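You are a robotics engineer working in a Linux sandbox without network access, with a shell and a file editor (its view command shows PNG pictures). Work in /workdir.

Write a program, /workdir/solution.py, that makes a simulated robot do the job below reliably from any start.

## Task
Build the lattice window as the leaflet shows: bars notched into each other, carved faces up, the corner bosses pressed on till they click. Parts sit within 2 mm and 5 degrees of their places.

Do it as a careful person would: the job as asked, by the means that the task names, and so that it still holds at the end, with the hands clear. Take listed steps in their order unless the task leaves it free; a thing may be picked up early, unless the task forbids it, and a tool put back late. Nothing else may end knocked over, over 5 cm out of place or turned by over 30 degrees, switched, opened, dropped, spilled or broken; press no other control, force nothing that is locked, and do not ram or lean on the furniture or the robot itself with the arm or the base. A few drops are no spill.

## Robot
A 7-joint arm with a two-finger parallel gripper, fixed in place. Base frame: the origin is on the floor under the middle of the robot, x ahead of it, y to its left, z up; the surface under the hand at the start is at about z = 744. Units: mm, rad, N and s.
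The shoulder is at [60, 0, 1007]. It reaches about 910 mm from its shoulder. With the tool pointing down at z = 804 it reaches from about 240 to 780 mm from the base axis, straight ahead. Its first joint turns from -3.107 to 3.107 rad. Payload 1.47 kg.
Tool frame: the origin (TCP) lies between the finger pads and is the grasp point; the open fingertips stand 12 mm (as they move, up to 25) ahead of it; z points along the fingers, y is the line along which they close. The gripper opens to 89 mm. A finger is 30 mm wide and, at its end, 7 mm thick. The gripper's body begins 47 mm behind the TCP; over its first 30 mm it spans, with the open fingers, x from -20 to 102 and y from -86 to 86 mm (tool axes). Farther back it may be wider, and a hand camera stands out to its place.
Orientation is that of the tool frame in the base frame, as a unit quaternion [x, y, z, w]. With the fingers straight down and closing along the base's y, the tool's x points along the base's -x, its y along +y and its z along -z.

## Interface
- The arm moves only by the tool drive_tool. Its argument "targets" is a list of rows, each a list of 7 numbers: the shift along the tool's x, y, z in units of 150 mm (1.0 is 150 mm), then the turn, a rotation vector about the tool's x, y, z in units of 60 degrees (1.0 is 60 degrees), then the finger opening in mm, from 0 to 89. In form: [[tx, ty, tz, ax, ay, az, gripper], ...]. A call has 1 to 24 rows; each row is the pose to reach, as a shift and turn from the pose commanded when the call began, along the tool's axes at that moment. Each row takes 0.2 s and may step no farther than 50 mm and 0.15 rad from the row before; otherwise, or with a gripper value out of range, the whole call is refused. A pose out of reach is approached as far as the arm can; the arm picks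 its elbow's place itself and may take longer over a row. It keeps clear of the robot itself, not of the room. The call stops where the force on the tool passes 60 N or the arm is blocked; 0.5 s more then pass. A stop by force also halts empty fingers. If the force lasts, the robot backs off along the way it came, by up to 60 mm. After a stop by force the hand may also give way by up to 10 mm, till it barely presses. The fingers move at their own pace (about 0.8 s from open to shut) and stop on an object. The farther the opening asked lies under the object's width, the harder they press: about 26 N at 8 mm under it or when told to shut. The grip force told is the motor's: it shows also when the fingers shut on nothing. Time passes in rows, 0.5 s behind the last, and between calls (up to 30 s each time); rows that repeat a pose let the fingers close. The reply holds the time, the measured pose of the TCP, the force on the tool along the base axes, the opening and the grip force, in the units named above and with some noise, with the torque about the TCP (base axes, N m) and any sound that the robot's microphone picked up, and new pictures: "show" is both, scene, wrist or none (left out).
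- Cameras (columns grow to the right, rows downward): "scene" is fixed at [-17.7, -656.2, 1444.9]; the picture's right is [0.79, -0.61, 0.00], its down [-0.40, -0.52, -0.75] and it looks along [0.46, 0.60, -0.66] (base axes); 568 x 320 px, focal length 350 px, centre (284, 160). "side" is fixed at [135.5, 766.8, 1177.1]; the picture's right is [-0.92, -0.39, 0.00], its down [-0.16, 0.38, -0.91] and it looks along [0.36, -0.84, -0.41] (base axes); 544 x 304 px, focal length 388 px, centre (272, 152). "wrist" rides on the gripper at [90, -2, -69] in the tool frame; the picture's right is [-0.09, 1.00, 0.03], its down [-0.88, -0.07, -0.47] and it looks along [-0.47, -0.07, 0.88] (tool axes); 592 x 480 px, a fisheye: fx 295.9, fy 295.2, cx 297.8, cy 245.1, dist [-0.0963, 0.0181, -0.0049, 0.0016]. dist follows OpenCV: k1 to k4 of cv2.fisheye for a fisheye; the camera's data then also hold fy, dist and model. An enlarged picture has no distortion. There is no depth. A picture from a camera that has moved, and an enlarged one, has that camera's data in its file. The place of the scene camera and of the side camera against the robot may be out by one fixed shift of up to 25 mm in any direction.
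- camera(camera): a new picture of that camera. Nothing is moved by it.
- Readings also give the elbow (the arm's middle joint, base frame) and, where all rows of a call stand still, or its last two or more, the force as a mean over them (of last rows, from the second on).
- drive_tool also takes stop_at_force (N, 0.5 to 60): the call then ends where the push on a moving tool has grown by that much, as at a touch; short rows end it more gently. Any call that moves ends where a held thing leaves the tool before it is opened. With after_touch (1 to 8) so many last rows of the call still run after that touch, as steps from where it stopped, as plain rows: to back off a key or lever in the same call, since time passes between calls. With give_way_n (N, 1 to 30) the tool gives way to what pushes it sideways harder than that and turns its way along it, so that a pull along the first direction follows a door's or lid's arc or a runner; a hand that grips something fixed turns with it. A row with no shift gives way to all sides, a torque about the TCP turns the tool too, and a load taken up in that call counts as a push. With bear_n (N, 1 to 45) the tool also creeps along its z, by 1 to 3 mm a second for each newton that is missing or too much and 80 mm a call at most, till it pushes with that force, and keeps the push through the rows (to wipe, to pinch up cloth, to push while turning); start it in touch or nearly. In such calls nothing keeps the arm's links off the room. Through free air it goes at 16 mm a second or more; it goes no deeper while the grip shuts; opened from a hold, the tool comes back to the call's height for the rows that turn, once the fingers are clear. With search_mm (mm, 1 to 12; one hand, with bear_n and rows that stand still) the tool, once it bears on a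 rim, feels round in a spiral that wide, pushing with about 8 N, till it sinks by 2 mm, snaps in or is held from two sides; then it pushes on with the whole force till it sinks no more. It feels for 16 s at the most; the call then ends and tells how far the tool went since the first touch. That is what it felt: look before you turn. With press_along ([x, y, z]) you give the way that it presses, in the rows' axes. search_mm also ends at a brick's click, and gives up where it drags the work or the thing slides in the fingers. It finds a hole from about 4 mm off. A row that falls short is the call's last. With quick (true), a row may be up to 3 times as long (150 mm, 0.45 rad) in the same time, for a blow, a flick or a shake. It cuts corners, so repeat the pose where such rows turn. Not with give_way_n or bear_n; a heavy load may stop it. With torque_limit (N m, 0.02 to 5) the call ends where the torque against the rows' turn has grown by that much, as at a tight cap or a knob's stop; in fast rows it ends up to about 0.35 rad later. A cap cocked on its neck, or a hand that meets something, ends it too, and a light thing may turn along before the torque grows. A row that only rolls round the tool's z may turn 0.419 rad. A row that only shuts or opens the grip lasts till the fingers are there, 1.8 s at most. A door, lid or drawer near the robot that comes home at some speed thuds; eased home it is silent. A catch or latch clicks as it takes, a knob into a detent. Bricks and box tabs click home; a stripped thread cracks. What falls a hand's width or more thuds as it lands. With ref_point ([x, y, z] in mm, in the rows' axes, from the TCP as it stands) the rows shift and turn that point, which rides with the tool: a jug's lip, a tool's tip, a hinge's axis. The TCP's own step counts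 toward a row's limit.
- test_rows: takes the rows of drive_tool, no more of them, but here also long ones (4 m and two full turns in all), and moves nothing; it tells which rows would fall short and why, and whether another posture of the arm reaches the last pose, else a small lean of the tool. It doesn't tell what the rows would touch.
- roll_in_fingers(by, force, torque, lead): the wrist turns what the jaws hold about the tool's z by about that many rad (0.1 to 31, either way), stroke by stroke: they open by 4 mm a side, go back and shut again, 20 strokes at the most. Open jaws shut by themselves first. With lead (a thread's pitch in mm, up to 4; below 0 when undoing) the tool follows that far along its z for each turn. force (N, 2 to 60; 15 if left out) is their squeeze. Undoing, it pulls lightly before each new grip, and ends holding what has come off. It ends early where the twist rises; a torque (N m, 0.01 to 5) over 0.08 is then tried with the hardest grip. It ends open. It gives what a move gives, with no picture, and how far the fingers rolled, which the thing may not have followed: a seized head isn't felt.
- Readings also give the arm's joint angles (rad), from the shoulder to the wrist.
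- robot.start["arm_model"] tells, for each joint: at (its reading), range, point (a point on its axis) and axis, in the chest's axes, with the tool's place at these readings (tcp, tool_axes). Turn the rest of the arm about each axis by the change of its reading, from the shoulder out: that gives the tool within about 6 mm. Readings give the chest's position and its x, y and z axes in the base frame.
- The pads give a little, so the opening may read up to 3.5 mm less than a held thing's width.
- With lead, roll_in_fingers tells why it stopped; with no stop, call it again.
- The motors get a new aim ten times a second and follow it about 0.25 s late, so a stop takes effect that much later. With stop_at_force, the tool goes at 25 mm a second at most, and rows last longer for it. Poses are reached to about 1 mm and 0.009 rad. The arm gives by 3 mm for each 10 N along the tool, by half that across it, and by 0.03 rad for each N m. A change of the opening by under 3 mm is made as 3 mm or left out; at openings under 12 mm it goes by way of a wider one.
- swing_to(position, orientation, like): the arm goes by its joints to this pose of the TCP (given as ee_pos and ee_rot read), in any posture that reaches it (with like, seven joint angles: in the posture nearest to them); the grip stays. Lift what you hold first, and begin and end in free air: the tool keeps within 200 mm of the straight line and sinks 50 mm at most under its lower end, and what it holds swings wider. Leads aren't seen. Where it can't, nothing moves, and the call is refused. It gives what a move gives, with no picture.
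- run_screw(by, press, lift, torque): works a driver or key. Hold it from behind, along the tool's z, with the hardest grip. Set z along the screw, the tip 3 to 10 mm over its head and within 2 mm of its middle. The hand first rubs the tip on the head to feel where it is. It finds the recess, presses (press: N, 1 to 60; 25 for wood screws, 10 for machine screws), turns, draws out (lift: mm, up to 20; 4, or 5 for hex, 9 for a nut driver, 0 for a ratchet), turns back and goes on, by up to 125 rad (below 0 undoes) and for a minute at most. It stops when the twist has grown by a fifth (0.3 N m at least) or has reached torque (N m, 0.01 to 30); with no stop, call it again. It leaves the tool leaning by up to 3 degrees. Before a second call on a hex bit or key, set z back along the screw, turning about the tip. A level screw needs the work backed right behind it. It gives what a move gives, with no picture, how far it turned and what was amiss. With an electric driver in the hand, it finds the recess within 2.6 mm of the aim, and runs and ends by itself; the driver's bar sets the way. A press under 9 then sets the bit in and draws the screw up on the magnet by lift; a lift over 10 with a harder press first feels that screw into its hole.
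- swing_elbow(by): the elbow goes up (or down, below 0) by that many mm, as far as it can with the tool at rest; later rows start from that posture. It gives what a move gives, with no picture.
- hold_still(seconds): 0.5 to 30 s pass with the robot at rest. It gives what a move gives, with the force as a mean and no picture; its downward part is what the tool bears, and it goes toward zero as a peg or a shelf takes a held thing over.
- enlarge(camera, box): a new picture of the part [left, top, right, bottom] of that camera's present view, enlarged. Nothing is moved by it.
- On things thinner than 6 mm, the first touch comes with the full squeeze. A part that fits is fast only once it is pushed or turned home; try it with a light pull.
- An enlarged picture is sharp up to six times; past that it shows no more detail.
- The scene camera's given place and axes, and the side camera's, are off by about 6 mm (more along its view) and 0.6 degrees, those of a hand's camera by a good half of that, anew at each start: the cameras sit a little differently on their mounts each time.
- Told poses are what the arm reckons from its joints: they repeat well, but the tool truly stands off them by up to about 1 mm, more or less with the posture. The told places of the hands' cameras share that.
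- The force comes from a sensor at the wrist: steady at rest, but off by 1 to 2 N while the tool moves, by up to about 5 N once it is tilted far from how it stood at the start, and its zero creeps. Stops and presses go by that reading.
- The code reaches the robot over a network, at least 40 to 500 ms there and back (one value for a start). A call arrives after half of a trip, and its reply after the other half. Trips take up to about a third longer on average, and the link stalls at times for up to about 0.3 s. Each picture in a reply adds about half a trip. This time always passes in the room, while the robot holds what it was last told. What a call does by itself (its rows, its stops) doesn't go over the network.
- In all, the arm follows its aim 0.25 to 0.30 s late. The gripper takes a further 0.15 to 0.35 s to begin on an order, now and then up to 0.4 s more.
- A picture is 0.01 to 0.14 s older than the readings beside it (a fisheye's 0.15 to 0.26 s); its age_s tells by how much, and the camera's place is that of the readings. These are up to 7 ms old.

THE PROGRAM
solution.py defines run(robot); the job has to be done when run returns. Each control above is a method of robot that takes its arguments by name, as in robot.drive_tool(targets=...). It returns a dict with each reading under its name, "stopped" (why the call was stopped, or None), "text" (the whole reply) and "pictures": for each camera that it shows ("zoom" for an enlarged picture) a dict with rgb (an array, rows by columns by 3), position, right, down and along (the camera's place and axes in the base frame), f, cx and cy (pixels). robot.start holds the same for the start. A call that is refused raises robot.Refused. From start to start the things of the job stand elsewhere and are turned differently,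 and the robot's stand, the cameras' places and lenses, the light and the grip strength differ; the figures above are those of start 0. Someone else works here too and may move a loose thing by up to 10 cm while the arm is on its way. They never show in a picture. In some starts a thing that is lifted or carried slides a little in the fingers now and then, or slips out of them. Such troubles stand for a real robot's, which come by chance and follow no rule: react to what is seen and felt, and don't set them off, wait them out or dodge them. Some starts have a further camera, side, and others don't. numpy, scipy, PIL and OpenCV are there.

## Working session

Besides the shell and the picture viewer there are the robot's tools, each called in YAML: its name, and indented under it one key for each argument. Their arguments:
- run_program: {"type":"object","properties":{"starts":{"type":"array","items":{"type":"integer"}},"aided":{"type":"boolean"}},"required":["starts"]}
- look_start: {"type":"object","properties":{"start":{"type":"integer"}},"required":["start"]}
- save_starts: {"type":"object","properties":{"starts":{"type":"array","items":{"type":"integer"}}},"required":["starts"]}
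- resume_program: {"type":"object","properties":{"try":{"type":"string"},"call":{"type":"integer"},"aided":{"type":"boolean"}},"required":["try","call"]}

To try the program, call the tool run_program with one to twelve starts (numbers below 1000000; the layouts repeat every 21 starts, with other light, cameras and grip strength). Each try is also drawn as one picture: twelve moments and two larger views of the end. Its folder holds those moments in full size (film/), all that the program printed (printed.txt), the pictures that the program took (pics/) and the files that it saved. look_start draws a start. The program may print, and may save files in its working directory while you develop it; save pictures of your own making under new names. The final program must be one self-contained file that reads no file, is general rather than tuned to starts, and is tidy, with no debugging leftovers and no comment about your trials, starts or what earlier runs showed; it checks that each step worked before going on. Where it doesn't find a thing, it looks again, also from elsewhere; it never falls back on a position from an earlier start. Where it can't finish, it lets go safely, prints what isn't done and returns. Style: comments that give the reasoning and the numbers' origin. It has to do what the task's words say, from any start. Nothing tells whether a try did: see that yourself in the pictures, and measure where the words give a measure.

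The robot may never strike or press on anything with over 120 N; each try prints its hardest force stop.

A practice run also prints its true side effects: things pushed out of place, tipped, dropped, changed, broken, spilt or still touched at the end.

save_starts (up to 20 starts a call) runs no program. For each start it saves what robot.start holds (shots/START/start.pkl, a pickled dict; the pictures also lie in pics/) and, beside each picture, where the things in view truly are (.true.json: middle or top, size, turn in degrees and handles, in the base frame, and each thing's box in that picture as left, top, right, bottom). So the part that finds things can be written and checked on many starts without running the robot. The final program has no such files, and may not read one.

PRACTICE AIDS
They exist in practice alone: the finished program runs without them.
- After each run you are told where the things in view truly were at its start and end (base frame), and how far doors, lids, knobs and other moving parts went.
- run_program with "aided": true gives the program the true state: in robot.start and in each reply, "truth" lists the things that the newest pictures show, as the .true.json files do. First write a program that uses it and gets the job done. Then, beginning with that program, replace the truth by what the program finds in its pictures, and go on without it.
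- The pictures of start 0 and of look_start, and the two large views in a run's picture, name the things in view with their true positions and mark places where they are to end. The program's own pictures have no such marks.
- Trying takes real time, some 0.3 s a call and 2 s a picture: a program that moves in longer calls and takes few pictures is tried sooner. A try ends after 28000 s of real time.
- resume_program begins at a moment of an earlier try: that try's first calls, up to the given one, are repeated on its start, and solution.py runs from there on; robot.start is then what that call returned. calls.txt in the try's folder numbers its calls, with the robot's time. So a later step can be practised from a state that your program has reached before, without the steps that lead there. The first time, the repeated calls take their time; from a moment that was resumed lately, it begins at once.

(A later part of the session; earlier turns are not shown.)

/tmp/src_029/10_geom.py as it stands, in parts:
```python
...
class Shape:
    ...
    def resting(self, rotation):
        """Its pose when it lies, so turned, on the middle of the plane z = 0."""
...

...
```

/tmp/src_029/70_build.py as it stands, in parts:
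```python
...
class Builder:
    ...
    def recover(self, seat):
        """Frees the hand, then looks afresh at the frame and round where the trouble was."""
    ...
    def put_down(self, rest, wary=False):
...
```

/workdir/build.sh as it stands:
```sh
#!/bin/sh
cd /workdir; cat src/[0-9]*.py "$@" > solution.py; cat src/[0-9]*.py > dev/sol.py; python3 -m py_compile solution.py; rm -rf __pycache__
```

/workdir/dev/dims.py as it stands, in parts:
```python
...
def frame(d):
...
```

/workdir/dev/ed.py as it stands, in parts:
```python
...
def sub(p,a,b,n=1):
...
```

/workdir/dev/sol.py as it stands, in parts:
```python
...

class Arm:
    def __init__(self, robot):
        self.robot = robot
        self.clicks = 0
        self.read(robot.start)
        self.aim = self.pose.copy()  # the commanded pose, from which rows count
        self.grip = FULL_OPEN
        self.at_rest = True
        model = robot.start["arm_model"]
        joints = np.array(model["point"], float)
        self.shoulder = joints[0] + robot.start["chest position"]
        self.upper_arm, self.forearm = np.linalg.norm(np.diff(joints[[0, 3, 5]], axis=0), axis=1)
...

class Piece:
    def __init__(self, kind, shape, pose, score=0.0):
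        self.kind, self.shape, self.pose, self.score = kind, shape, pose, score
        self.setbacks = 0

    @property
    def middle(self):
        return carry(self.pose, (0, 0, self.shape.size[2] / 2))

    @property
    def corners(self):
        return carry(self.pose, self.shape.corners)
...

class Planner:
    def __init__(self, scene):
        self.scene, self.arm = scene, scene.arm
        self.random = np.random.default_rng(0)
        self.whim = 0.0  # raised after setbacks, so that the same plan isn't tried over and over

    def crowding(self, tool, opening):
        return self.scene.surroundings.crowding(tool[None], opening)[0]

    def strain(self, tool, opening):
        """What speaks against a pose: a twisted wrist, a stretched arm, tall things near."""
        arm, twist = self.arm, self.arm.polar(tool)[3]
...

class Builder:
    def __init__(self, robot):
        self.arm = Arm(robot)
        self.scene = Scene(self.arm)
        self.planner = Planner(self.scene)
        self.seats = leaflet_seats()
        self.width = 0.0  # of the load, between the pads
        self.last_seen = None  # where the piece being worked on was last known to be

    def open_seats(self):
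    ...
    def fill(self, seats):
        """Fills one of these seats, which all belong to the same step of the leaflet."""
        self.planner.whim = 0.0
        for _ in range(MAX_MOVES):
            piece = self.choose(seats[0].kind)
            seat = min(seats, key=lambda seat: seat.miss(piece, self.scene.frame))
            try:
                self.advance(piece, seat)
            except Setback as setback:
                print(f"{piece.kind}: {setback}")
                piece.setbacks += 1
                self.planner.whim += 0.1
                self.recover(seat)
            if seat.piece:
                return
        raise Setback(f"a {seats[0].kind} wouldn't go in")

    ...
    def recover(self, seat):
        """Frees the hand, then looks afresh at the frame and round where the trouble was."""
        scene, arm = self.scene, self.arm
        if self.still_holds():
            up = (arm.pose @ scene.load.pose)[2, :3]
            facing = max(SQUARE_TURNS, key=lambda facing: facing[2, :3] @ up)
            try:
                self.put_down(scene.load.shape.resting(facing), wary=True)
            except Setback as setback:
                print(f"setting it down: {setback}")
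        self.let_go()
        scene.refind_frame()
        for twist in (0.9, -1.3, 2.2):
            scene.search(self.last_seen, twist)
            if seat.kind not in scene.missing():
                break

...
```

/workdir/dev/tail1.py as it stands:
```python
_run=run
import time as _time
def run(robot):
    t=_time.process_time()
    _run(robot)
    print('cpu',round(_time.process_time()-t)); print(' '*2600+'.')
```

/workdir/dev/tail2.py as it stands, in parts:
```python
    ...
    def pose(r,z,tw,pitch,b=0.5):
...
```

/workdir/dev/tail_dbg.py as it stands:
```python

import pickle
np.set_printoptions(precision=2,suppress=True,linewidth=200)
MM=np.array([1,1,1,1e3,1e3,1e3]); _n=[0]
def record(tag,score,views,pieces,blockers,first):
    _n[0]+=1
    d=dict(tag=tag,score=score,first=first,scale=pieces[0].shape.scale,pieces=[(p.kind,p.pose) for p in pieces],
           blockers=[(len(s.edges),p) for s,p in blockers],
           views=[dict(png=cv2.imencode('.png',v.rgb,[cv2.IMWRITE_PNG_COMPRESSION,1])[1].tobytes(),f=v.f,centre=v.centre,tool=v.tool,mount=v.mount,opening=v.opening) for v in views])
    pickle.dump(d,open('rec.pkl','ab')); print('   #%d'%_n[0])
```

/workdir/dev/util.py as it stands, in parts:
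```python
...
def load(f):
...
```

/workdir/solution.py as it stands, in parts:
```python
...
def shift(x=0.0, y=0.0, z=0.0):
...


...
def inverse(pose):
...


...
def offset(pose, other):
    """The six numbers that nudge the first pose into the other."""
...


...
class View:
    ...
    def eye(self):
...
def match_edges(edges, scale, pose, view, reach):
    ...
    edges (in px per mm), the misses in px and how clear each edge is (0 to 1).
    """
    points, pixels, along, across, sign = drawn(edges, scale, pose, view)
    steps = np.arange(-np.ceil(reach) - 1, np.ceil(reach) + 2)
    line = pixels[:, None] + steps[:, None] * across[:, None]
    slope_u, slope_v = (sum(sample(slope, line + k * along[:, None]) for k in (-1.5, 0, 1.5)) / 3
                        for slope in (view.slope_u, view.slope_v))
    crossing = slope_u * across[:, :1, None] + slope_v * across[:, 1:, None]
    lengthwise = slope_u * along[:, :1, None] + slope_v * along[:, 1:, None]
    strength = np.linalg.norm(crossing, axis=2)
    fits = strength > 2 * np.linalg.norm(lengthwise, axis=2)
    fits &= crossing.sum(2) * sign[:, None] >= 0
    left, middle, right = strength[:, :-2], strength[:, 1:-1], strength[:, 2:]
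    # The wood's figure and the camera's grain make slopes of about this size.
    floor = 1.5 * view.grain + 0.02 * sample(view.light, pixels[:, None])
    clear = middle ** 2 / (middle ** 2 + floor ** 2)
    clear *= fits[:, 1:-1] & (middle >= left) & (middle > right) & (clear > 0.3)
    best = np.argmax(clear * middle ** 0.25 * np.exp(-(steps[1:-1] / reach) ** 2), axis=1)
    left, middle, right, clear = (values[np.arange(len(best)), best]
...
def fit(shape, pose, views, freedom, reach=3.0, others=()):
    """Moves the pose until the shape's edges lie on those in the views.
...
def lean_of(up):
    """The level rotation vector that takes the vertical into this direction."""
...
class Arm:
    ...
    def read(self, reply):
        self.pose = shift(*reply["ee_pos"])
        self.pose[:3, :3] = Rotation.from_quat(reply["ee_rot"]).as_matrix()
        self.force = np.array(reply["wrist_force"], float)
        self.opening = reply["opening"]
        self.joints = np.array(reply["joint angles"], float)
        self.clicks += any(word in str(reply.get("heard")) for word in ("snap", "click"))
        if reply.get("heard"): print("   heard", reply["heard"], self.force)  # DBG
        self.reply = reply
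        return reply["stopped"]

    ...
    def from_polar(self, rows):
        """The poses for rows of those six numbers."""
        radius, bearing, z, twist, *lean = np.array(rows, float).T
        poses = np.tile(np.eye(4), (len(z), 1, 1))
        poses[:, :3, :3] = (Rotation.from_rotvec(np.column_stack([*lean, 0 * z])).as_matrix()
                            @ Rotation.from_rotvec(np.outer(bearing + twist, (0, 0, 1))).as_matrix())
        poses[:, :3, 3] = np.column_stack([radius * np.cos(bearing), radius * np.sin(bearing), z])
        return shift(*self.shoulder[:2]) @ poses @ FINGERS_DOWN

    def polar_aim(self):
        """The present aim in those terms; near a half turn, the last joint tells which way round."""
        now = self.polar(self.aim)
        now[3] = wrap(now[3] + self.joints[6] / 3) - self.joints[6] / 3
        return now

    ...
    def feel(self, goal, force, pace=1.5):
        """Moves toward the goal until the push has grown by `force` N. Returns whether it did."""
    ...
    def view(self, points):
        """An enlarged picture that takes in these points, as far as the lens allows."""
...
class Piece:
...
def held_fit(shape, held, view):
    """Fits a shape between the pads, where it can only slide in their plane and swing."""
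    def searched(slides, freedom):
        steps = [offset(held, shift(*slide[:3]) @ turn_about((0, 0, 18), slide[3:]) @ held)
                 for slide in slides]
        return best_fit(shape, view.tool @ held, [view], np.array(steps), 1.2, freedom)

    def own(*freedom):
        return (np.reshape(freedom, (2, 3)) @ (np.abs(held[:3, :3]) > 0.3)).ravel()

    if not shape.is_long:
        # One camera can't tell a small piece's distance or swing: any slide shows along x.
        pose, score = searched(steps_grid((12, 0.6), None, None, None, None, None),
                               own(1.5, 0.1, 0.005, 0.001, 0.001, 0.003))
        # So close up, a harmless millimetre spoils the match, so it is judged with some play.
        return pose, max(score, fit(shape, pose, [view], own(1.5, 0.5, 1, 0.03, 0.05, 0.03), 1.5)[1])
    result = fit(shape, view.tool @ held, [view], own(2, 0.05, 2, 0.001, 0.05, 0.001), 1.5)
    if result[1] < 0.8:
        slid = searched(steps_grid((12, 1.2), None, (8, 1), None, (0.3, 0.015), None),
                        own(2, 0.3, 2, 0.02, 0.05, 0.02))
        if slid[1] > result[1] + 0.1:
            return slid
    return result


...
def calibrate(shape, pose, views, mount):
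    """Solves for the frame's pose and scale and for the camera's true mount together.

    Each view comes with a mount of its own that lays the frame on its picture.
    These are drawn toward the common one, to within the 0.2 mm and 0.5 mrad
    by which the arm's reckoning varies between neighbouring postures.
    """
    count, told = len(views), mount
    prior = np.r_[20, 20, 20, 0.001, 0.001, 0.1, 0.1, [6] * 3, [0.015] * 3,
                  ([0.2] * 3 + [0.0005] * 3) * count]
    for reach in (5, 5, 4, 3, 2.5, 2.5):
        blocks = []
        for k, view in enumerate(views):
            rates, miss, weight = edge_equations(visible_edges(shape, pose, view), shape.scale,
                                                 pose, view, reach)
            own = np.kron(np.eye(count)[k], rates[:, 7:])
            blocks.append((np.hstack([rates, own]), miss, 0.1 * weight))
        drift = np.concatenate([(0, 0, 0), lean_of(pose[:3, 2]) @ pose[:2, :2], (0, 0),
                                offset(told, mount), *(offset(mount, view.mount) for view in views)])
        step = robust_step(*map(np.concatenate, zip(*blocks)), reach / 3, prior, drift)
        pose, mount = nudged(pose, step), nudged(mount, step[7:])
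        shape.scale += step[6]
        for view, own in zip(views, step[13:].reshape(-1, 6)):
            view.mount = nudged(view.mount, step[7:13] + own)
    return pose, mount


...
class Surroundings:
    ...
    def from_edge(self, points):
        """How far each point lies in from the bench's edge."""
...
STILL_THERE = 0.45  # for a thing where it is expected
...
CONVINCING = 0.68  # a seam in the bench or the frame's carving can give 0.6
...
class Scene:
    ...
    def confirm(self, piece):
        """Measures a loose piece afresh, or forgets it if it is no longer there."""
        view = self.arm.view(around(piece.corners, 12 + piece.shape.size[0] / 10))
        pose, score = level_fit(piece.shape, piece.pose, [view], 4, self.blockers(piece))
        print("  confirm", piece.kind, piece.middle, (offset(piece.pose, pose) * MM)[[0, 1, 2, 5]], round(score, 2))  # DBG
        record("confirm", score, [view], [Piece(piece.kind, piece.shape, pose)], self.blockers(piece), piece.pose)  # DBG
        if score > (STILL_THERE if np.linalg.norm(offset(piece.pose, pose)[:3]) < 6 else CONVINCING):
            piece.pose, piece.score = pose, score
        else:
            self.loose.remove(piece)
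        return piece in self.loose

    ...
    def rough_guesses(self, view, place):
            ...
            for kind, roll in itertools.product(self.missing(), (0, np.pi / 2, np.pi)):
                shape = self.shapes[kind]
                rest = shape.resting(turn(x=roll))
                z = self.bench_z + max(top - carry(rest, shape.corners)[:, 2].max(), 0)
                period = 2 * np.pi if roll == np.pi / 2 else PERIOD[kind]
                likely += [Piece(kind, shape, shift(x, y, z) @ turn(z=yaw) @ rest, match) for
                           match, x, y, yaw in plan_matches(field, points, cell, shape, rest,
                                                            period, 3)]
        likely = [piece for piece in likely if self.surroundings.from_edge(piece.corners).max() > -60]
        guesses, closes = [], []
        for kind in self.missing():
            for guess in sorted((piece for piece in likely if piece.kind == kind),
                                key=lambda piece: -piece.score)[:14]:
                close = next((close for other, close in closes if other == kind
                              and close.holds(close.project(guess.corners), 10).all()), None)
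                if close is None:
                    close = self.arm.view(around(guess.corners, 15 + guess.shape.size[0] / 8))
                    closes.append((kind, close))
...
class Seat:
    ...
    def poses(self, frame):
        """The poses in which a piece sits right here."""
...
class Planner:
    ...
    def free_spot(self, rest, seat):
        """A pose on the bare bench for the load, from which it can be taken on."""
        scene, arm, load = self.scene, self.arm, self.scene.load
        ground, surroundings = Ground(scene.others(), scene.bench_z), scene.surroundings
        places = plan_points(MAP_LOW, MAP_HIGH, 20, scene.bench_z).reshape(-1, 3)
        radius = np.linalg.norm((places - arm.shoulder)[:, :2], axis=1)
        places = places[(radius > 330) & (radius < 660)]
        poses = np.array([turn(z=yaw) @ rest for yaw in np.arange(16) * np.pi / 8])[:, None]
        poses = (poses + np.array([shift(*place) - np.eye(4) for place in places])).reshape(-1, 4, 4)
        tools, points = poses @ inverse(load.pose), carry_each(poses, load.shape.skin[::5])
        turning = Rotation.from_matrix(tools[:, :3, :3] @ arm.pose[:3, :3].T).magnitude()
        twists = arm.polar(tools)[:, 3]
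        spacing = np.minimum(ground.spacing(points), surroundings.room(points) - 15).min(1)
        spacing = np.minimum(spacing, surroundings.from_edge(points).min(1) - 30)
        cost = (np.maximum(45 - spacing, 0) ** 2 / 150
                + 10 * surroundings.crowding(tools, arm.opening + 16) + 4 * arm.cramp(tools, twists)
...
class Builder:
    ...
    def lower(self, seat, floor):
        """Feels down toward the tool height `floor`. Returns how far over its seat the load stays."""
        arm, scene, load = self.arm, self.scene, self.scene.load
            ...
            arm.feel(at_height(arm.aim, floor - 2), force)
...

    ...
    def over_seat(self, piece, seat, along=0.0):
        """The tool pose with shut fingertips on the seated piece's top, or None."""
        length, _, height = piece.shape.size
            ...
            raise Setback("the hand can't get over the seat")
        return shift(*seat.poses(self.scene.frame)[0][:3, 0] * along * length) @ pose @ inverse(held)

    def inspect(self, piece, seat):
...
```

View /tmp/m.png

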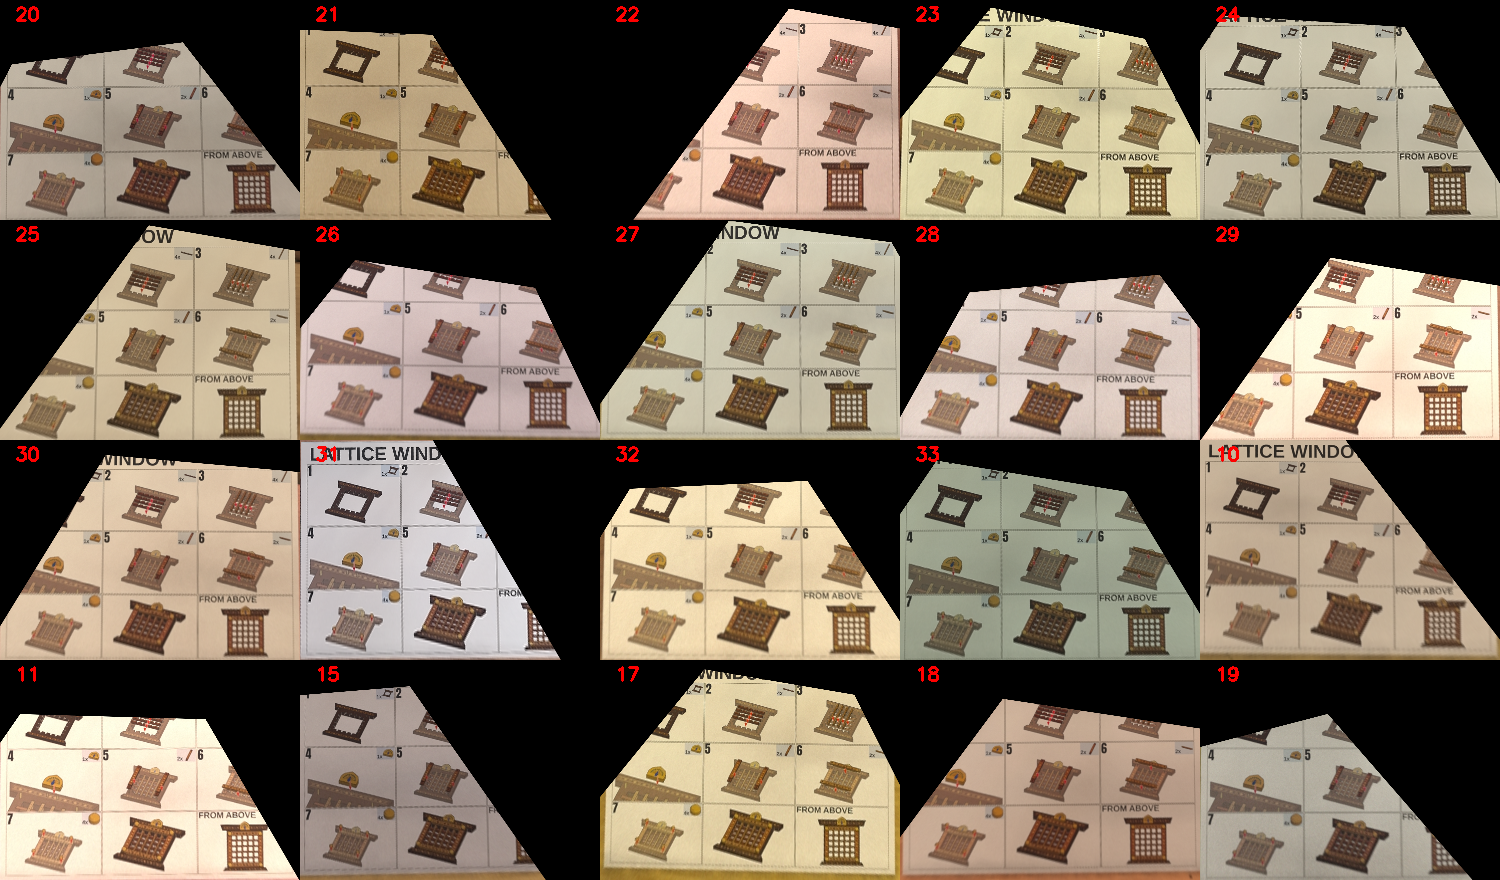

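```bash
cd /workdir
cat > src/00_head.py <<'E'
"""Builds the lattice window from its kit, in the leaflet's order.

The seats have only about 0.5 mm of play, while the cameras' given places are
several millimetres out. So everything is measured with the wrist camera, by
fitting the parts' edges to enlarged pictures:

1. The frame is found and looked at from all round. That gives its place, the
   kit's scale and the camera's true mount; a touch gives the bench's height.
2. The bench is surveyed for the loose pieces and for what the arm must avoid.
3. Each piece is looked at again, gripped, measured in the fingers, lined up
   with the frame and lowered by feel. A piece that lies far off, hemmed in or
   on the wrong face is first laid down better.
4. Each seated piece is measured, and each boss pressed till it clicks. After a
   slip or a miss, the piece is looked for and taken anew.

Units are mm, rad and N.
"""

E
cat > final.sh <<'E'
#!/bin/sh
cd /workdir; cat src/[0-9]*.py | grep -v '# DBG$' > solution.py; python3 dev/lint.py solution.py
E
chmod +x final.sh
cat > dev/lint.py <<'E'
import ast,sys,re,builtins,symtable
src=open(sys.argv[1]).read(); tree=ast.parse(src); L=src.split('\n')
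for i,l in enumerate(L,1):
    if len(l)>100: print('long',i,len(l),l.strip()[:70])
    if l.rstrip()!=l: print('trail',i)
words=re.findall(r'[A-Za-z_]\w*',re.sub(r'#.*','',re.sub(r'""".*?"""','',src,flags=re.S)))
loads={n.id for n in ast.walk(tree) if isinstance(n,ast.Name) and isinstance(n.ctx,ast.Load)}
aloads={n.attr for n in ast.walk(tree) if isinstance(n,ast.Attribute) and isinstance(n.ctx,ast.Load)}
top=symtable.symtable(src,'s','exec'); glob={s.get_name() for s in top.get_symbols() if s.is_assigned() or s.is_imported()}
for g in glob:
    if g not in loads and g!='run': print('unused global',g)
def walk(t):
    for s in t.get_symbols():
        if s.is_global() and s.get_name() not in glob and not hasattr(builtins,s.get_name()): print('undefined',t.get_name(),s.get_name())
    for c in t.get_children(): walk(c)
walk(top)
for n in ast.walk(tree):
    if isinstance(n,ast.Attribute) and isinstance(n.ctx,ast.Store) and n.attr not in aloads: print('unused attr',n.attr,n.lineno)
    if isinstance(n,ast.FunctionDef):
        if n.name not in loads|aloads and n.name not in('run','__init__'): print('unused def',n.name)
        ld={m.id for m in ast.walk(n) if isinstance(m,ast.Name) and isinstance(m.ctx,ast.Load)}
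        st={m.id for m in ast.walk(n) if isinstance(m,ast.Name) and isinstance(m.ctx,ast.Store)}|{a.arg for a in n.args.args}
        for v in st-ld-{'_','self'}: print('unused local',n.name,v)
        for v in st&glob: print('shadows',n.name,v)
print(len(L),'lines')
E
./final.sh; grep -n "print(" solution.py
```

```text
long 777 101 @ Rotation.from_rotvec(np.outer(bearing + twist, (0, 0, 1))).as_matrix
long 782 101 """The present aim in those terms; near a half turn, the last joint te
long 1104 101 return pose, max(score, fit(shape, pose, [view], own(1.5, 0.5, 1, 0.03
long 1150 101 offset(told, mount), *(offset(mount, view.mount) for view in views)])
long 1609 101 if score > (STILL_THERE if np.linalg.norm(offset(piece.pose, pose)[:3]
long 1685 102 likely = [piece for piece in likely if self.surroundings.from_edge(pie
long 1931 101 poses = (poses + np.array([shift(*place) - np.eye(4) for place in plac
long 2195 102 """Feels down toward the tool height `floor`. Returns how far over its
long 2239 101 return shift(*seat.poses(self.scene.frame)[0][:3, 0] * along * length)
shadows turn_about vector
shadows wrap angle
shadows crest_shape angle
shadows match_edges lengthwise
shadows leg_rows angle
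shadows polar bearing
shadows from_polar bearing
shadows rub angle
shadows swing bearing
shadows swing angle
shadows fisheye_pixels angle
shadows overview bearing
shadows find_frame bearing
shadows survey bearing
unused attr reply 757
2305 lines
1998:                print(f"{piece.kind}: {setback}")
2054:                print(f"setting it down: {setback}")
2297:        print(f"Stopped: {trouble}")
2302:        print("Not in place:", ", ".join(f"{count} x {kind}" for kind, count in left.items()))
2304:        print("The lattice window is built.")
```

```bash
cd /workdir && grep -h "^Stopped" runs/*/printed.txt | cut -c1-120; cat dev/ed.py; cd dev && python3 - <<'E'
from ed import *
sub('40','''        poses[:, :3, :3] = (Rotation.from_rotvec(np.column_stack([*lean, 0 * z])).as_matrix()
                            @ Rotation.from_rotvec(np.outer(bearing + twist, (0, 0, 1))).as_matrix())
''','''        yaws = Rotation.from_rotvec(np.outer(bearing + twist, (0, 0, 1))).as_matrix()
        poses[:, :3, :3] = Rotation.from_rotvec(np.column_stack([*lean, 0 * z])).as_matrix() @ yaws
''')
sub('40','"""The present aim in those terms; near a half turn, the last joint tells which way round."""','"""The aim in those terms; near a half turn, the last joint tells which way round."""')
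sub('40','        self.reply = reply\n','        self.reply = reply  # DBG\n')
sub('50','''        return pose, max(score, fit(shape, pose, [view], own(1.5, 0.5, 1, 0.03, 0.05, 0.03), 1.5)[1])
''','''        _, lenient = fit(shape, pose, [view], own(1.5, 0.5, 1, 0.03, 0.05, 0.03), 1.5)
        return pose, max(score, lenient)
''')
sub('50','''        drift = np.concatenate([(0, 0, 0), lean_of(pose[:3, 2]) @ pose[:2, :2], (0, 0),
                                offset(told, mount), *(offset(mount, view.mount) for view in views)])
''','''        drift = np.hstack([0, 0, 0, lean_of(pose[:3, 2]) @ pose[:2, :2], 0, 0, offset(told, mount),
                           *(offset(mount, view.mount) for view in views)])
''')
sub('60','''        if score > (STILL_THERE if np.linalg.norm(offset(piece.pose, pose)[:3]) < 6 else CONVINCING):
''','''        moved = np.linalg.norm(offset(piece.pose, pose)[:3]) >= 6
        if score > (CONVINCING if moved else STILL_THERE):
''')
sub('60','''        likely = [piece for piece in likely if self.surroundings.from_edge(piece.corners).max() > -60]
''','''        likely = [piece for piece in likely
                  if self.surroundings.from_edge(piece.corners).max() > -60]
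''')
sub('65','''        poses = (poses + np.array([shift(*place) - np.eye(4) for place in places])).reshape(-1, 4, 4)
''','''        poses = (np.array([shift(*place) for place in places]) @ poses).reshape(-1, 4, 4)
''')
sub('70','"""Feels down toward the tool height `floor`. Returns how far over its seat the load stays."""','"""Feels down to the tool height `floor`. Returns how far over its seat the load stays."""')
sub('70','''        return shift(*seat.poses(self.scene.frame)[0][:3, 0] * along * length) @ pose @ inverse(held)
''','''        aside = along * length * seat.poses(self.scene.frame)[0][:3, 0]
        return shift(*aside) @ pose @ inverse(held)
''')
sub('70','"""The tool pose with shut fingertips on the seated piece\'s top, or None."""','"""The tool pose with shut fingertips on the seated piece, `along` lengths off centre."""')
sub('30','''    lengthwise = slope_u * along[:, :1, None] + slope_v * along[:, 1:, None]
''','''    running = slope_u * along[:, :1, None] + slope_v * along[:, 1:, None]
''')
sub('30','2 * np.linalg.norm(lengthwise, axis=2)','2 * np.linalg.norm(running, axis=2)')
E
cd ..; ./final.sh | grep -v shadows; grep -n "over = self.press\|self.press(" solution.py
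```

```text
Stopped: a dark bar wouldn't go in
Stopped: a pale bar wouldn't go in
Stopped: stopped in row 3: the arm was blocked; the commanded pose is now the measured one
Stopped: a dark bar wouldn't go in
Stopped: a dark bar wouldn't go in
Stopped: a dark bar wouldn't go in
Stopped: a boss wouldn't go in
Stopped: a pale bar wouldn't go in
import glob
def sub(p,a,b,n=1):
    p=glob.glob(f'/workdir/src/{p}*')[0]; s=open(p).read(); assert s.count(a)==n,(p,a,s.count(a)); open(p,'w').write(s.replace(a,b))
def cut(p,a,z,b):
    "replace from a up to (not including) z"
    p=glob.glob(f'/workdir/src/{p}*')[0]; s=open(p).read(); assert s.count(a)==1,(p,a,s.count(a)); i=s.index(a); j=s.index(z,i+len(a)); open(p,'w').write(s[:i]+b+s[j:])
2308 lines
2218:            over = self.press(piece, seat, 0,
2226:                self.press(piece, seat, np.clip(20 * slope, -0.37, 0.37), lambda push: push > 8)
```

```bash
cd /workdir/dev && python3 - <<'E'
from ed import *
sub('70','''                self.planner.whim += 0.1
                self.recover(seat)
''','''                self.planner.whim += 0.1
                with reported("looking afresh"):
                    self.recover(seat)
''')
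sub('70','''            try:
                self.put_down(scene.load.shape.resting(facing), wary=True)
            except Setback as setback:
                print(f"setting it down: {setback}")
''','''            with reported("setting it down"):
                self.put_down(scene.load.shape.resting(facing), wary=True)
''')
sub('70','''class Builder:
''','''@contextlib.contextmanager
def reported(step):
    """For a step after whose failure the work can still go on."""
    try:
        yield
    except Setback as setback:
        print(f"{step}: {setback}")


class Builder:
    """Takes the pieces to their seats one by one."""

''')
sub('65','''class Planner:
''','''class Planner:
    """Chooses among grasps and spots. Costs are scaled so that 1 rad of lean counts as 1."""

''')
sub('40','''class Arm:
''','''class Arm:
    """The robot's controls, with poses in the base frame."""

''')
sub('50','''class Piece:
''','''class Piece:
    """A shape at a pose; the score tells how well the pictures bore that out."""

''')
sub('70','''def run(robot):
''','''def run(robot):
    """Builds the window; however that ends, the hand is left open and clear."""
''')
E
cd ..; ./final.sh | grep -v shadows; ./build.sh dev/tail_dbg.py dev/tail1.py
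```

```text
2325 lines
```

run_program:
  starts: [34,35,36,37,38,39,40,41]

```text
start 34: the program ran to its end; ended at 1346 s after 871 calls; force stops 0; side effects: none; picture: runs/030_start34/film.png
truly, at the start (base frame, mm): dark lattice bar middle [430.0, 330.0, 750.0], turned 81.0 degrees; pale lattice bar middle [467.0, 258.0, 750.0], turned -106.0 degrees; dark lattice bar middle [512.0, 254.0, 750.0], turned -102.0 degrees; pale lattice bar middle [521.0, -382.0, 750.0], turned 85.0 degrees; dark lattice bar middle [463.0, -404.0, 750.0], turned -102.0 degrees; pale lattice bar middle [632.0, 218.0, 750.0], turned -83.0 degrees; dark lattice bar middle [679.0, 211.0, 750.0], turned -94.0 degrees; pale lattice bar middle [585.0, 286.0, 750.0], turned 93.0 degrees; side moulding middle [362.0, -335.0, 747.0], turned -107.0 degrees; cross moulding middle [435.0, -331.0, 747.0], turned -99.0 degrees; side moulding middle [754.0, 170.0, 747.0], turned -113.0 degrees; cross moulding middle [896.0, 216.0, 747.0], turned -155.0 degrees; peacock crest middle [672.0, -424.0, 749.0], turned 76.0 degrees; corner boss middle [729.0, -453.0, 749.0], turned 65.0 degrees; corner boss middle [672.0, -490.0, 749.0], turned 80.0 degrees; corner boss middle [691.0, -134.0, 749.0], turned 19.0 degrees
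truly, at the end (base frame, mm): dark lattice bar middle [498.0, -51.0, 758.0], turned -96.0 degrees; pale lattice bar middle [517.0, -35.0, 758.0], turned 174.0 degrees; dark lattice bar middle [464.0, -47.0, 758.0], turned 84.0 degrees; pale lattice bar middle [510.0, -104.0, 758.0], turned 174.0 degrees; dark lattice bar middle [532.0, -54.0, 758.0], turned -96.0 degrees; pale lattice bar middle [520.0, -1.0, 758.0], turned -6.0 degrees; dark lattice bar middle [566.0, -58.0, 758.0], turned -96.0 degrees; pale lattice bar middle [514.0, -69.0, 758.0], turned -6.0 degrees; side moulding middle [505.0, -147.0, 773.0], turned -6.0 degrees; cross moulding middle [421.0, -43.0, 773.0], turned -96.0 degrees; side moulding middle [525.0, 42.0, 773.0], turned 174.0 degrees; cross moulding middle [609.0, -62.0, 773.0], turned 84.0 degrees; peacock crest middle [656.0, -67.0, 774.0], turned -96.0 degrees; corner boss middle [619.0, 32.0, 788.0], turned -2.0 degrees; corner boss middle [431.0, 52.0, 788.0], turned 14.0 degrees; corner boss middle [599.0, -156.0, 788.0], turned 102.0 degrees
                                                                                                                                                                                                                                                                                                                                                                                                                                                                                                                                                                                                                                                                                                                                                                                                                                                                                                                                                                                                                                                                                                                                                                                                                                                                                                                                                 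                                                                                                                                                                                                                                                                                                                                                                                                                                                                                                                                                                                                                                                                                                                                                                                                                                                                                                                                                                                                                                                                                                                                                                                                                                                 .

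start 35: the program ran to its end; ended at 1141 s after 867 calls; force stops 0; side effects: none; picture: runs/030_start35/film.png
truly, at the start (base frame, mm): dark lattice bar middle [309.0, 196.0, 744.0], turned -95.0 degrees; pale lattice bar middle [363.0, -370.0, 744.0], turned 95.0 degrees; dark lattice bar middle [548.0, 148.0, 744.0], turned 0.0 degrees; pale lattice bar middle [537.0, 264.0, 744.0], turned 87.0 degrees; dark lattice bar middle [460.0, 283.0, 744.0], turned 98.0 degrees; pale lattice bar middle [406.0, 228.0, 744.0], turned -103.0 degrees; dark lattice bar middle [366.0, 273.0, 744.0], turned -92.0 degrees; pale lattice bar middle [718.0, 345.0, 744.0], turned -105.0 degrees; side moulding middle [403.0, -302.0, 742.0], turned -79.0 degrees; cross moulding middle [618.0, 327.0, 742.0], turned -105.0 degrees; side moulding middle [464.0, -395.0, 742.0], turned -81.0 degrees; cross moulding middle [536.0, -441.0, 742.0], turned -90.0 degrees; peacock crest middle [630.0, -271.0, 743.0], turned 35.0 degrees; corner boss middle [656.0, -355.0, 744.0], turned 172.0 degrees; corner boss middle [513.0, -248.0, 744.0], turned -119.0 degrees; corner boss middle [695.0, -33.0, 744.0], turned -179.0 degrees
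truly, at the end (base frame, mm): dark lattice bar middle [507.0, -22.0, 753.0], turned 90.0 degrees; pale lattice bar middle [456.0, -74.0, 753.0], turned -180.0 degrees; dark lattice bar middle [439.0, -23.0, 753.0], turned -90.0 degrees; pale lattice bar middle [456.0, -6.0, 753.0], turned 0.0 degrees; dark lattice bar middle [473.0, -23.0, 753.0], turned -90.0 degrees; pale lattice bar middle [455.0, 28.0, 753.0], turned -180.0 degrees; dark lattice bar middle [405.0, -23.0, 753.0], turned 90.0 degrees; pale lattice bar middle [456.0, -40.0, 753.0], turned -180.0 degrees; side moulding middle [456.0, -117.0, 768.0], turned 0.0 degrees; cross moulding middle [550.0, -23.0, 768.0], turned 90.0 degrees; side moulding middle [455.0, 72.0, 768.0], turned 0.0 degrees; cross moulding middle [361.0, -23.0, 768.0], turned -90.0 degrees; peacock crest middle [597.0, -21.0, 769.0], turned -90.0 degrees; corner boss middle [362.0, -117.0, 783.0], turned -18.0 degrees; corner boss middle [550.0, -116.0, 783.0], turned 2.0 degrees; corner boss middle [549.0, 72.0, 783.0], turned -28.0 degrees
                                                                                                                                                                                                                                                                                                                                                                                                                                                                                                                                                                                                                                                                                                                                                                                                                                                                                                                                                                                                                                                                                                                                                                                                                                                                                                                                                  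                                                                                                                                                                                                                                                                                                                                                                                                                                                                                                                                                                                                                                                                                                                                                                                                                                                                                                                                                                                                                                                                                                                                                                                                                                                .

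start 36: the program ran to its end; ended at 1270 s after 868 calls; force stops 0; side effects: none; picture: runs/030_start36/film.png
truly, at the start (base frame, mm): dark lattice bar middle [695.0, 138.0, 749.0], turned -102.0 degrees; pale lattice bar middle [641.0, -1.0, 749.0], turned -5.0 degrees; dark lattice bar middle [542.0, 122.0, 749.0], turned 80.0 degrees; pale lattice bar middle [511.0, 121.0, 749.0], turned 81.0 degrees; dark lattice bar middle [842.0, 97.0, 749.0], turned -23.0 degrees; pale lattice bar middle [625.0, 156.0, 749.0], turned -101.0 degrees; dark lattice bar middle [467.0, -441.0, 749.0], turned 93.0 degrees; pale lattice bar middle [575.0, 117.0, 749.0], turned -97.0 degrees; side moulding middle [326.0, -434.0, 747.0], turned -104.0 degrees; cross moulding middle [434.0, 243.0, 747.0], turned 96.0 degrees; side moulding middle [405.0, -440.0, 747.0], turned 88.0 degrees; cross moulding middle [614.0, -572.0, 747.0], turned -176.0 degrees; peacock crest middle [662.0, -507.0, 748.0], turned 5.0 degrees; corner boss middle [597.0, -357.0, 748.0], turned 147.0 degrees; corner boss middle [736.0, -71.0, 748.0], turned 156.0 degrees; corner boss middle [681.0, -338.0, 748.0], turned -105.0 degrees
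truly, at the end (base frame, mm): dark lattice bar middle [542.0, -159.0, 757.0], turned 82.0 degrees; pale lattice bar middle [499.0, -103.0, 757.0], turned -8.0 degrees; dark lattice bar middle [509.0, -155.0, 757.0], turned -98.0 degrees; pale lattice bar middle [494.0, -136.0, 757.0], turned -8.0 degrees; dark lattice bar middle [442.0, -146.0, 757.0], turned -98.0 degrees; pale lattice bar middle [486.0, -203.0, 757.0], turned 172.0 degrees; dark lattice bar middle [475.0, -150.0, 757.0], turned 82.0 degrees; pale lattice bar middle [490.0, -169.0, 757.0], turned 172.0 degrees; side moulding middle [504.0, -61.0, 772.0], turned -8.0 degrees; cross moulding middle [401.0, -140.0, 772.0], turned -98.0 degrees; side moulding middle [479.0, -244.0, 772.0], turned 172.0 degrees; cross moulding middle [583.0, -165.0, 772.0], turned 82.0 degrees; peacock crest middle [629.0, -172.0, 773.0], turned -98.0 degrees; corner boss middle [571.0, -256.0, 787.0], turned -100.0 degrees; corner boss middle [596.0, -73.0, 787.0], turned -62.0 degrees; corner boss middle [388.0, -232.0, 787.0], turned 38.0 degrees
                                                                                                                                                                                                                                                                                                                                                                                                                                                                                                                                                                                                                                                                                                                                                                                                                                                                                                                                                                                                                                                                                                                                                                                                                                                                                                                                 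                                                                                                                                                                                                                                                                                                                                                                                                                                                                                                                                                                                                                                                                                                                                                                                                                                                                                                                                                                                                                                                                                                                                                                                                                                                                 .

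start 37: the program ran to its end; ended at 1126 s after 883 calls; force stops 0; side effects: none; picture: runs/030_start37/film.png
truly, at the start (base frame, mm): dark lattice bar middle [333.0, 314.0, 741.0], turned 110.0 degrees; pale lattice bar middle [392.0, 283.0, 741.0], turned -88.0 degrees; dark lattice bar middle [438.0, 268.0, 741.0], turned -84.0 degrees; pale lattice bar middle [477.0, 311.0, 741.0], turned -76.0 degrees; dark lattice bar middle [514.0, 380.0, 741.0], turned 97.0 degrees; pale lattice bar middle [606.0, -244.0, 741.0], turned 112.0 degrees; dark lattice bar middle [746.0, 407.0, 741.0], turned -84.0 degrees; pale lattice bar middle [666.0, 365.0, 741.0], turned 109.0 degrees; side moulding middle [393.0, -245.0, 739.0], turned 105.0 degrees; cross moulding middle [456.0, -271.0, 739.0], turned -81.0 degrees; side moulding middle [574.0, 311.0, 739.0], turned -82.0 degrees; cross moulding middle [537.0, -323.0, 739.0], turned -100.0 degrees; peacock crest middle [716.0, -419.0, 740.0], turned -85.0 degrees; corner boss middle [510.0, 193.0, 740.0], turned -124.0 degrees; corner boss middle [667.0, -120.0, 740.0], turned 71.0 degrees; corner boss middle [678.0, -297.0, 740.0], turned -154.0 degrees
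truly, at the end (base frame, mm): dark lattice bar middle [457.0, 9.0, 749.0], turned 88.0 degrees; pale lattice bar middle [475.0, 56.0, 749.0], turned 178.0 degrees; dark lattice bar middle [425.0, 10.0, 749.0], turned -92.0 degrees; pale lattice bar middle [473.0, 24.0, 749.0], turned 178.0 degrees; dark lattice bar middle [521.0, 6.0, 749.0], turned 88.0 degrees; pale lattice bar middle [471.0, -40.0, 749.0], turned 178.0 degrees; dark lattice bar middle [489.0, 8.0, 749.0], turned -92.0 degrees; pale lattice bar middle [472.0, -8.0, 749.0], turned -2.0 degrees; side moulding middle [470.0, -81.0, 763.0], turned 178.0 degrees; cross moulding middle [385.0, 11.0, 763.0], turned 88.0 degrees; side moulding middle [476.0, 97.0, 763.0], turned 178.0 degrees; cross moulding middle [562.0, 5.0, 763.0], turned -92.0 degrees; peacock crest middle [605.0, 4.0, 764.0], turned -92.0 degrees; corner boss middle [564.0, 93.0, 777.0], turned 114.0 degrees; corner boss middle [382.0, -77.0, 777.0], turned -142.0 degrees; corner boss middle [388.0, 99.0, 777.0], turned 145.0 degrees
                                                                                                                                                                                                                                                                                                                                                                                                                                                                                                                                                                                                                                                                                                                                                                                                                                                                                                                                                                                                                                                                                                                                                                                                                                                                                                                                                              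                                                                                                                                                                                                                                                                                                                                                                                                                                                                                                                                                                                                                                                                                                                                                                                                                                                                                                                                                                                                                                                                                                                                                                                                                                    .

start 38: the program ran to its end; ended at 328 s after 37 calls; force stops 0; side effects: none; picture: runs/030_start38/film.png
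truly, at the start (base frame, mm): dark lattice bar middle [313.0, 306.0, 746.0], turned -70.0 degrees; pale lattice bar middle [513.0, 420.0, 746.0], turned 116.0 degrees; dark lattice bar middle [397.0, 396.0, 746.0], turned -83.0 degrees; pale lattice bar middle [443.0, -226.0, 746.0], turned 90.0 degrees; dark lattice bar middle [598.0, 355.0, 746.0], turned 93.0 degrees; pale lattice bar middle [660.0, 224.0, 746.0], turned 95.0 degrees; dark lattice bar middle [494.0, -223.0, 746.0], turned -84.0 degrees; pale lattice bar middle [340.0, 330.0, 746.0], turned -72.0 degrees; side moulding middle [373.0, -233.0, 744.0], turned -86.0 degrees; cross moulding middle [445.0, 348.0, 744.0], turned 86.0 degrees; side moulding middle [637.0, 468.0, 744.0], turned 107.0 degrees; cross moulding middle [597.0, -274.0, 744.0], turned -82.0 degrees; peacock crest middle [756.0, -299.0, 745.0], turned 63.0 degrees; corner boss middle [666.0, 75.0, 746.0], turned 180.0 degrees; corner boss middle [642.0, -238.0, 746.0], turned -101.0 degrees; corner boss middle [673.0, -153.0, 746.0], turned 65.0 degrees
truly, at the end (base frame, mm): dark lattice bar middle [313.0, 306.0, 746.0], turned -70.0 degrees; pale lattice bar middle [513.0, 420.0, 746.0], turned 116.0 degrees; dark lattice bar middle [397.0, 396.0, 746.0], turned -83.0 degrees; pale lattice bar middle [443.0, -226.0, 746.0], turned 90.0 degrees; dark lattice bar middle [598.0, 355.0, 746.0], turned 93.0 degrees; pale lattice bar middle [660.0, 224.0, 746.0], turned 95.0 degrees; dark lattice bar middle [494.0, -223.0, 746.0], turned -84.0 degrees; pale lattice bar middle [340.0, 330.0, 746.0], turned -72.0 degrees; side moulding middle [373.0, -233.0, 744.0], turned -86.0 degrees; cross moulding middle [445.0, 348.0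, 744.0], turned 86.0 degrees; side moulding middle [637.0, 468.0, 744.0], turned 107.0 degrees; cross moulding middle [597.0, -274.0, 744.0], turned -82.0 degrees; peacock crest middle [756.0, -299.0, 745.0], turned 63.0 degrees; corner boss middle [666.0, 75.0, 746.0], turned 180.0 degrees; corner boss middle [642.0, -238.0, 746.0], turned -101.0 degrees; corner boss middle [673.0, -153.0, 746.0], turned 65.0 degrees
                                                                                                                                                                                                                                                                                                                                                                                                                                                                                                                                                                                                                                                                                                                                                                                                                                                                                                                                                                                                                                                                                                                                                                                                                                                                                                                                                                                                                                                                                                                                                                                                                                                                                                                                                                                                                                                                                                                                                                                                                                                         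                                                                                                                                                                                                                                                                                                                                                                                                                                                                                                                                         .

start 39: the program ran to its end; ended at 1407 s after 848 calls; force stops 0; side effects: none; picture: runs/030_start39/film.png
truly, at the start (base frame, mm): dark lattice bar middle [450.0, 101.0, 757.0], turned -107.0 degrees; pale lattice bar middle [472.0, 78.0, 757.0], turned -106.0 degrees; dark lattice bar middle [533.0, -610.0, 757.0], turned 77.0 degrees; pale lattice bar middle [350.0, -538.0, 757.0], turned 56.0 degrees; dark lattice bar middle [569.0, 45.0, 757.0], turned 74.0 degrees; pale lattice bar middle [691.0, 34.0, 757.0], turned -106.0 degrees; dark lattice bar middle [423.0, 123.0, 757.0], turned 74.0 degrees; pale lattice bar middle [334.0, -436.0, 757.0], turned 86.0 degrees; side moulding middle [790.0, 69.0, 755.0], turned -121.0 degrees; cross moulding middle [648.0, 98.0, 755.0], turned 77.0 degrees; side moulding middle [701.0, -179.0, 755.0], turned 71.0 degrees; cross moulding middle [547.0, 116.0, 755.0], turned 74.0 degrees; peacock crest middle [651.0, -505.0, 756.0], turned -176.0 degrees; corner boss middle [386.0, -575.0, 757.0], turned 79.0 degrees; corner boss middle [273.0, -528.0, 757.0], turned 110.0 degrees; corner boss middle [566.0, -412.0, 757.0], turned 107.0 degrees
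truly, at the end (base frame, mm): dark lattice bar middle [448.0, -187.0, 765.0], turned 77.0 degrees; pale lattice bar middle [506.0, -151.0, 765.0], turned 167.0 degrees; dark lattice bar middle [542.0, -208.0, 765.0], turned 77.0 degrees; pale lattice bar middle [492.0, -213.0, 765.0], turned 167.0 degrees; dark lattice bar middle [511.0, -201.0, 765.0], turned -103.0 degrees; pale lattice bar middle [498.0, -182.0, 765.0], turned 167.0 degrees; dark lattice bar middle [480.0, -194.0, 765.0], turned -103.0 degrees; pale lattice bar middle [484.0, -244.0, 765.0], turned 167.0 degrees; side moulding middle [516.0, -112.0, 779.0], turned 167.0 degrees; cross moulding middle [581.0, -217.0, 779.0], turned 77.0 degrees; side moulding middle [475.0, -283.0, 779.0], turned -13.0 degrees; cross moulding middle [409.0, -176.0, 779.0], turned -103.0 degrees; peacock crest middle [623.0, -227.0, 780.0], turned -103.0 degrees; corner boss middle [429.0, -92.0, 793.0], turned 36.0 degrees; corner boss middle [601.0, -131.0, 793.0], turned 66.0 degrees; corner boss middle [561.0, -303.0, 793.0], turned -145.0 degrees
                                                                                                                                                                                                                                                                                                                                                                                                                                                                                                                                                                                                                                                                                                                                                                                                                                                                                                                                                                                                                                                                                                                                                                                                                                                                                                                          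                                                                                                                                                                                                                                                                                                                                                                                                                                                                                                                                                                                                                                                                                                                                                                                                                                                                                                                                                                                                                                                                                                                                                                                                                                                                        .

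start 40: the program ran to its end; ended at 988 s after 762 calls; force stops 0; side effects: none; picture: runs/030_start40/film.png
truly, at the start (base frame, mm): dark lattice bar middle [330.0, 431.0, 757.0], turned 78.0 degrees; pale lattice bar middle [391.0, 373.0, 757.0], turned -86.0 degrees; dark lattice bar middle [561.0, -145.0, 757.0], turned 81.0 degrees; pale lattice bar middle [401.0, -185.0, 757.0], turned 97.0 degrees; dark lattice bar middle [525.0, 375.0, 757.0], turned -91.0 degrees; pale lattice bar middle [561.0, 387.0, 757.0], turned -86.0 degrees; dark lattice bar middle [602.0, 428.0, 757.0], turned -98.0 degrees; pale lattice bar middle [645.0, 469.0, 757.0], turned -96.0 degrees; side moulding middle [482.0, 436.0, 755.0], turned 96.0 degrees; cross moulding middle [434.0, 397.0, 755.0], turned 103.0 degrees; side moulding middle [510.0, -195.0, 755.0], turned -91.0 degrees; cross moulding middle [451.0, -213.0, 755.0], turned 96.0 degrees; peacock crest middle [715.0, -42.0, 756.0], turned -113.0 degrees; corner boss middle [342.0, -29.0, 757.0], turned 104.0 degrees; corner boss middle [711.0, 132.0, 757.0], turned 42.0 degrees; corner boss middle [760.0, -98.0, 757.0], turned -38.0 degrees
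truly, at the end (base frame, mm): dark lattice bar middle [445.0, 125.0, 765.0], turned 89.0 degrees; pale lattice bar middle [494.0, 173.0, 765.0], turned 179.0 degrees; dark lattice bar middle [541.0, 124.0, 765.0], turned 89.0 degrees; pale lattice bar middle [492.0, 76.0, 765.0], turned 179.0 degrees; dark lattice bar middle [509.0, 124.0, 765.0], turned -91.0 degrees; pale lattice bar middle [494.0, 140.0, 765.0], turned 179.0 degrees; dark lattice bar middle [477.0, 125.0, 765.0], turned -91.0 degrees; pale lattice bar middle [493.0, 108.0, 765.0], turned 179.0 degrees; side moulding middle [495.0, 213.0, 779.0], turned 179.0 degrees; cross moulding middle [405.0, 126.0, 779.0], turned 89.0 degrees; side moulding middle [491.0, 36.0, 779.0], turned -1.0 degrees; cross moulding middle [582.0, 123.0, 779.0], turned -91.0 degrees; peacock crest middle [626.0, 122.0, 780.0], turned -91.0 degrees; corner boss middle [403.0, 38.0, 793.0], turned -166.0 degrees; corner boss middle [583.0, 211.0, 793.0], turned -109.0 degrees; corner boss middle [580.0, 34.0, 793.0], turned 80.0 degrees
                                                                                                                                                                                                                                                                                                                                                                                                                                                                                                                                                                                                                                                                                                                                                                                                                                                                                                                                                                                                                                                                                                                                                                                                                                                                                                                                                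                                                                                                                                                                                                                                                                                                                                                                                                                                                                                                                                                                                                                                                                                                                                                                                                                                                                                                                                                                                                                                                                                                                                                                                                                                                  .

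start 41: the program ran to its end; ended at 1344 s after 927 calls; force stops 0; side effects: none; picture: runs/030_start41/film.png
truly, at the start (base frame, mm): dark lattice bar middle [432.0, 270.0, 745.0], turned 80.0 degrees; pale lattice bar middle [610.0, 216.0, 745.0], turned 70.0 degrees; dark lattice bar middle [733.0, 243.0, 745.0], turned 65.0 degrees; pale lattice bar middle [736.0, 60.0, 745.0], turned -92.0 degrees; dark lattice bar middle [488.0, 249.0, 745.0], turned -93.0 degrees; pale lattice bar middle [642.0, 199.0, 745.0], turned -114.0 degrees; dark lattice bar middle [688.0, 52.0, 745.0], turned -94.0 degrees; pale lattice bar middle [542.0, 258.0, 745.0], turned 92.0 degrees; side moulding middle [361.0, -386.0, 743.0], turned -89.0 degrees; cross moulding middle [692.0, -398.0, 743.0], turned -4.0 degrees; side moulding middle [439.0, -405.0, 743.0], turned 109.0 degrees; cross moulding middle [514.0, -372.0, 743.0], turned -83.0 degrees; peacock crest middle [763.0, -350.0, 744.0], turned -107.0 degrees; corner boss middle [603.0, -328.0, 745.0], turned 159.0 degrees; corner boss middle [442.0, -228.0, 745.0], turned 146.0 degrees; corner boss middle [700.0, -262.0, 745.0], turned 37.0 degrees
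truly, at the end (base frame, mm): dark lattice bar middle [472.0, -59.0, 752.0], turned -84.0 degrees; pale lattice bar middle [519.0, -69.0, 752.0], turned 6.0 degrees; dark lattice bar middle [532.0, -53.0, 752.0], turned -84.0 degrees; pale lattice bar middle [515.0, -40.0, 752.0], turned -174.0 degrees; dark lattice bar middle [502.0, -56.0, 752.0], turned 96.0 degrees; pale lattice bar middle [512.0, -10.0, 752.0], turned -174.0 degrees; dark lattice bar middle [561.0, -49.0, 752.0], turned 96.0 degrees; pale lattice bar middle [522.0, -99.0, 752.0], turned 6.0 degrees; side moulding middle [508.0, 28.0, 766.0], turned 6.0 degrees; cross moulding middle [599.0, -46.0, 766.0], turned -84.0 degrees; side moulding middle [526.0, -137.0, 766.0], turned -174.0 degrees; cross moulding middle [435.0, -63.0, 766.0], turned -84.0 degrees; peacock crest middle [640.0, -41.0, 767.0], turned -84.0 degrees; corner boss middle [589.0, 37.0, 779.0], turned 107.0 degrees; corner boss middle [444.0, -145.0, 779.0], turned -87.0 degrees; corner boss middle [607.0, -127.0, 779.0], turned 19.0 degrees
                                                                                                                                                                                                                                                                                                                                                                                                                                                                                                                                                                                                                                                                                                                                                                                                                                                                                                                                                                                                                                                                                                                                                                                                                                                                                                                                              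                                                                                                                                                                                                                                                                                                                                                                                                                                                                                                                                                                                                                                                                                                                                                                                                                                                                                                                                                                                                                                                                                                                                                                                                                                                    .
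```

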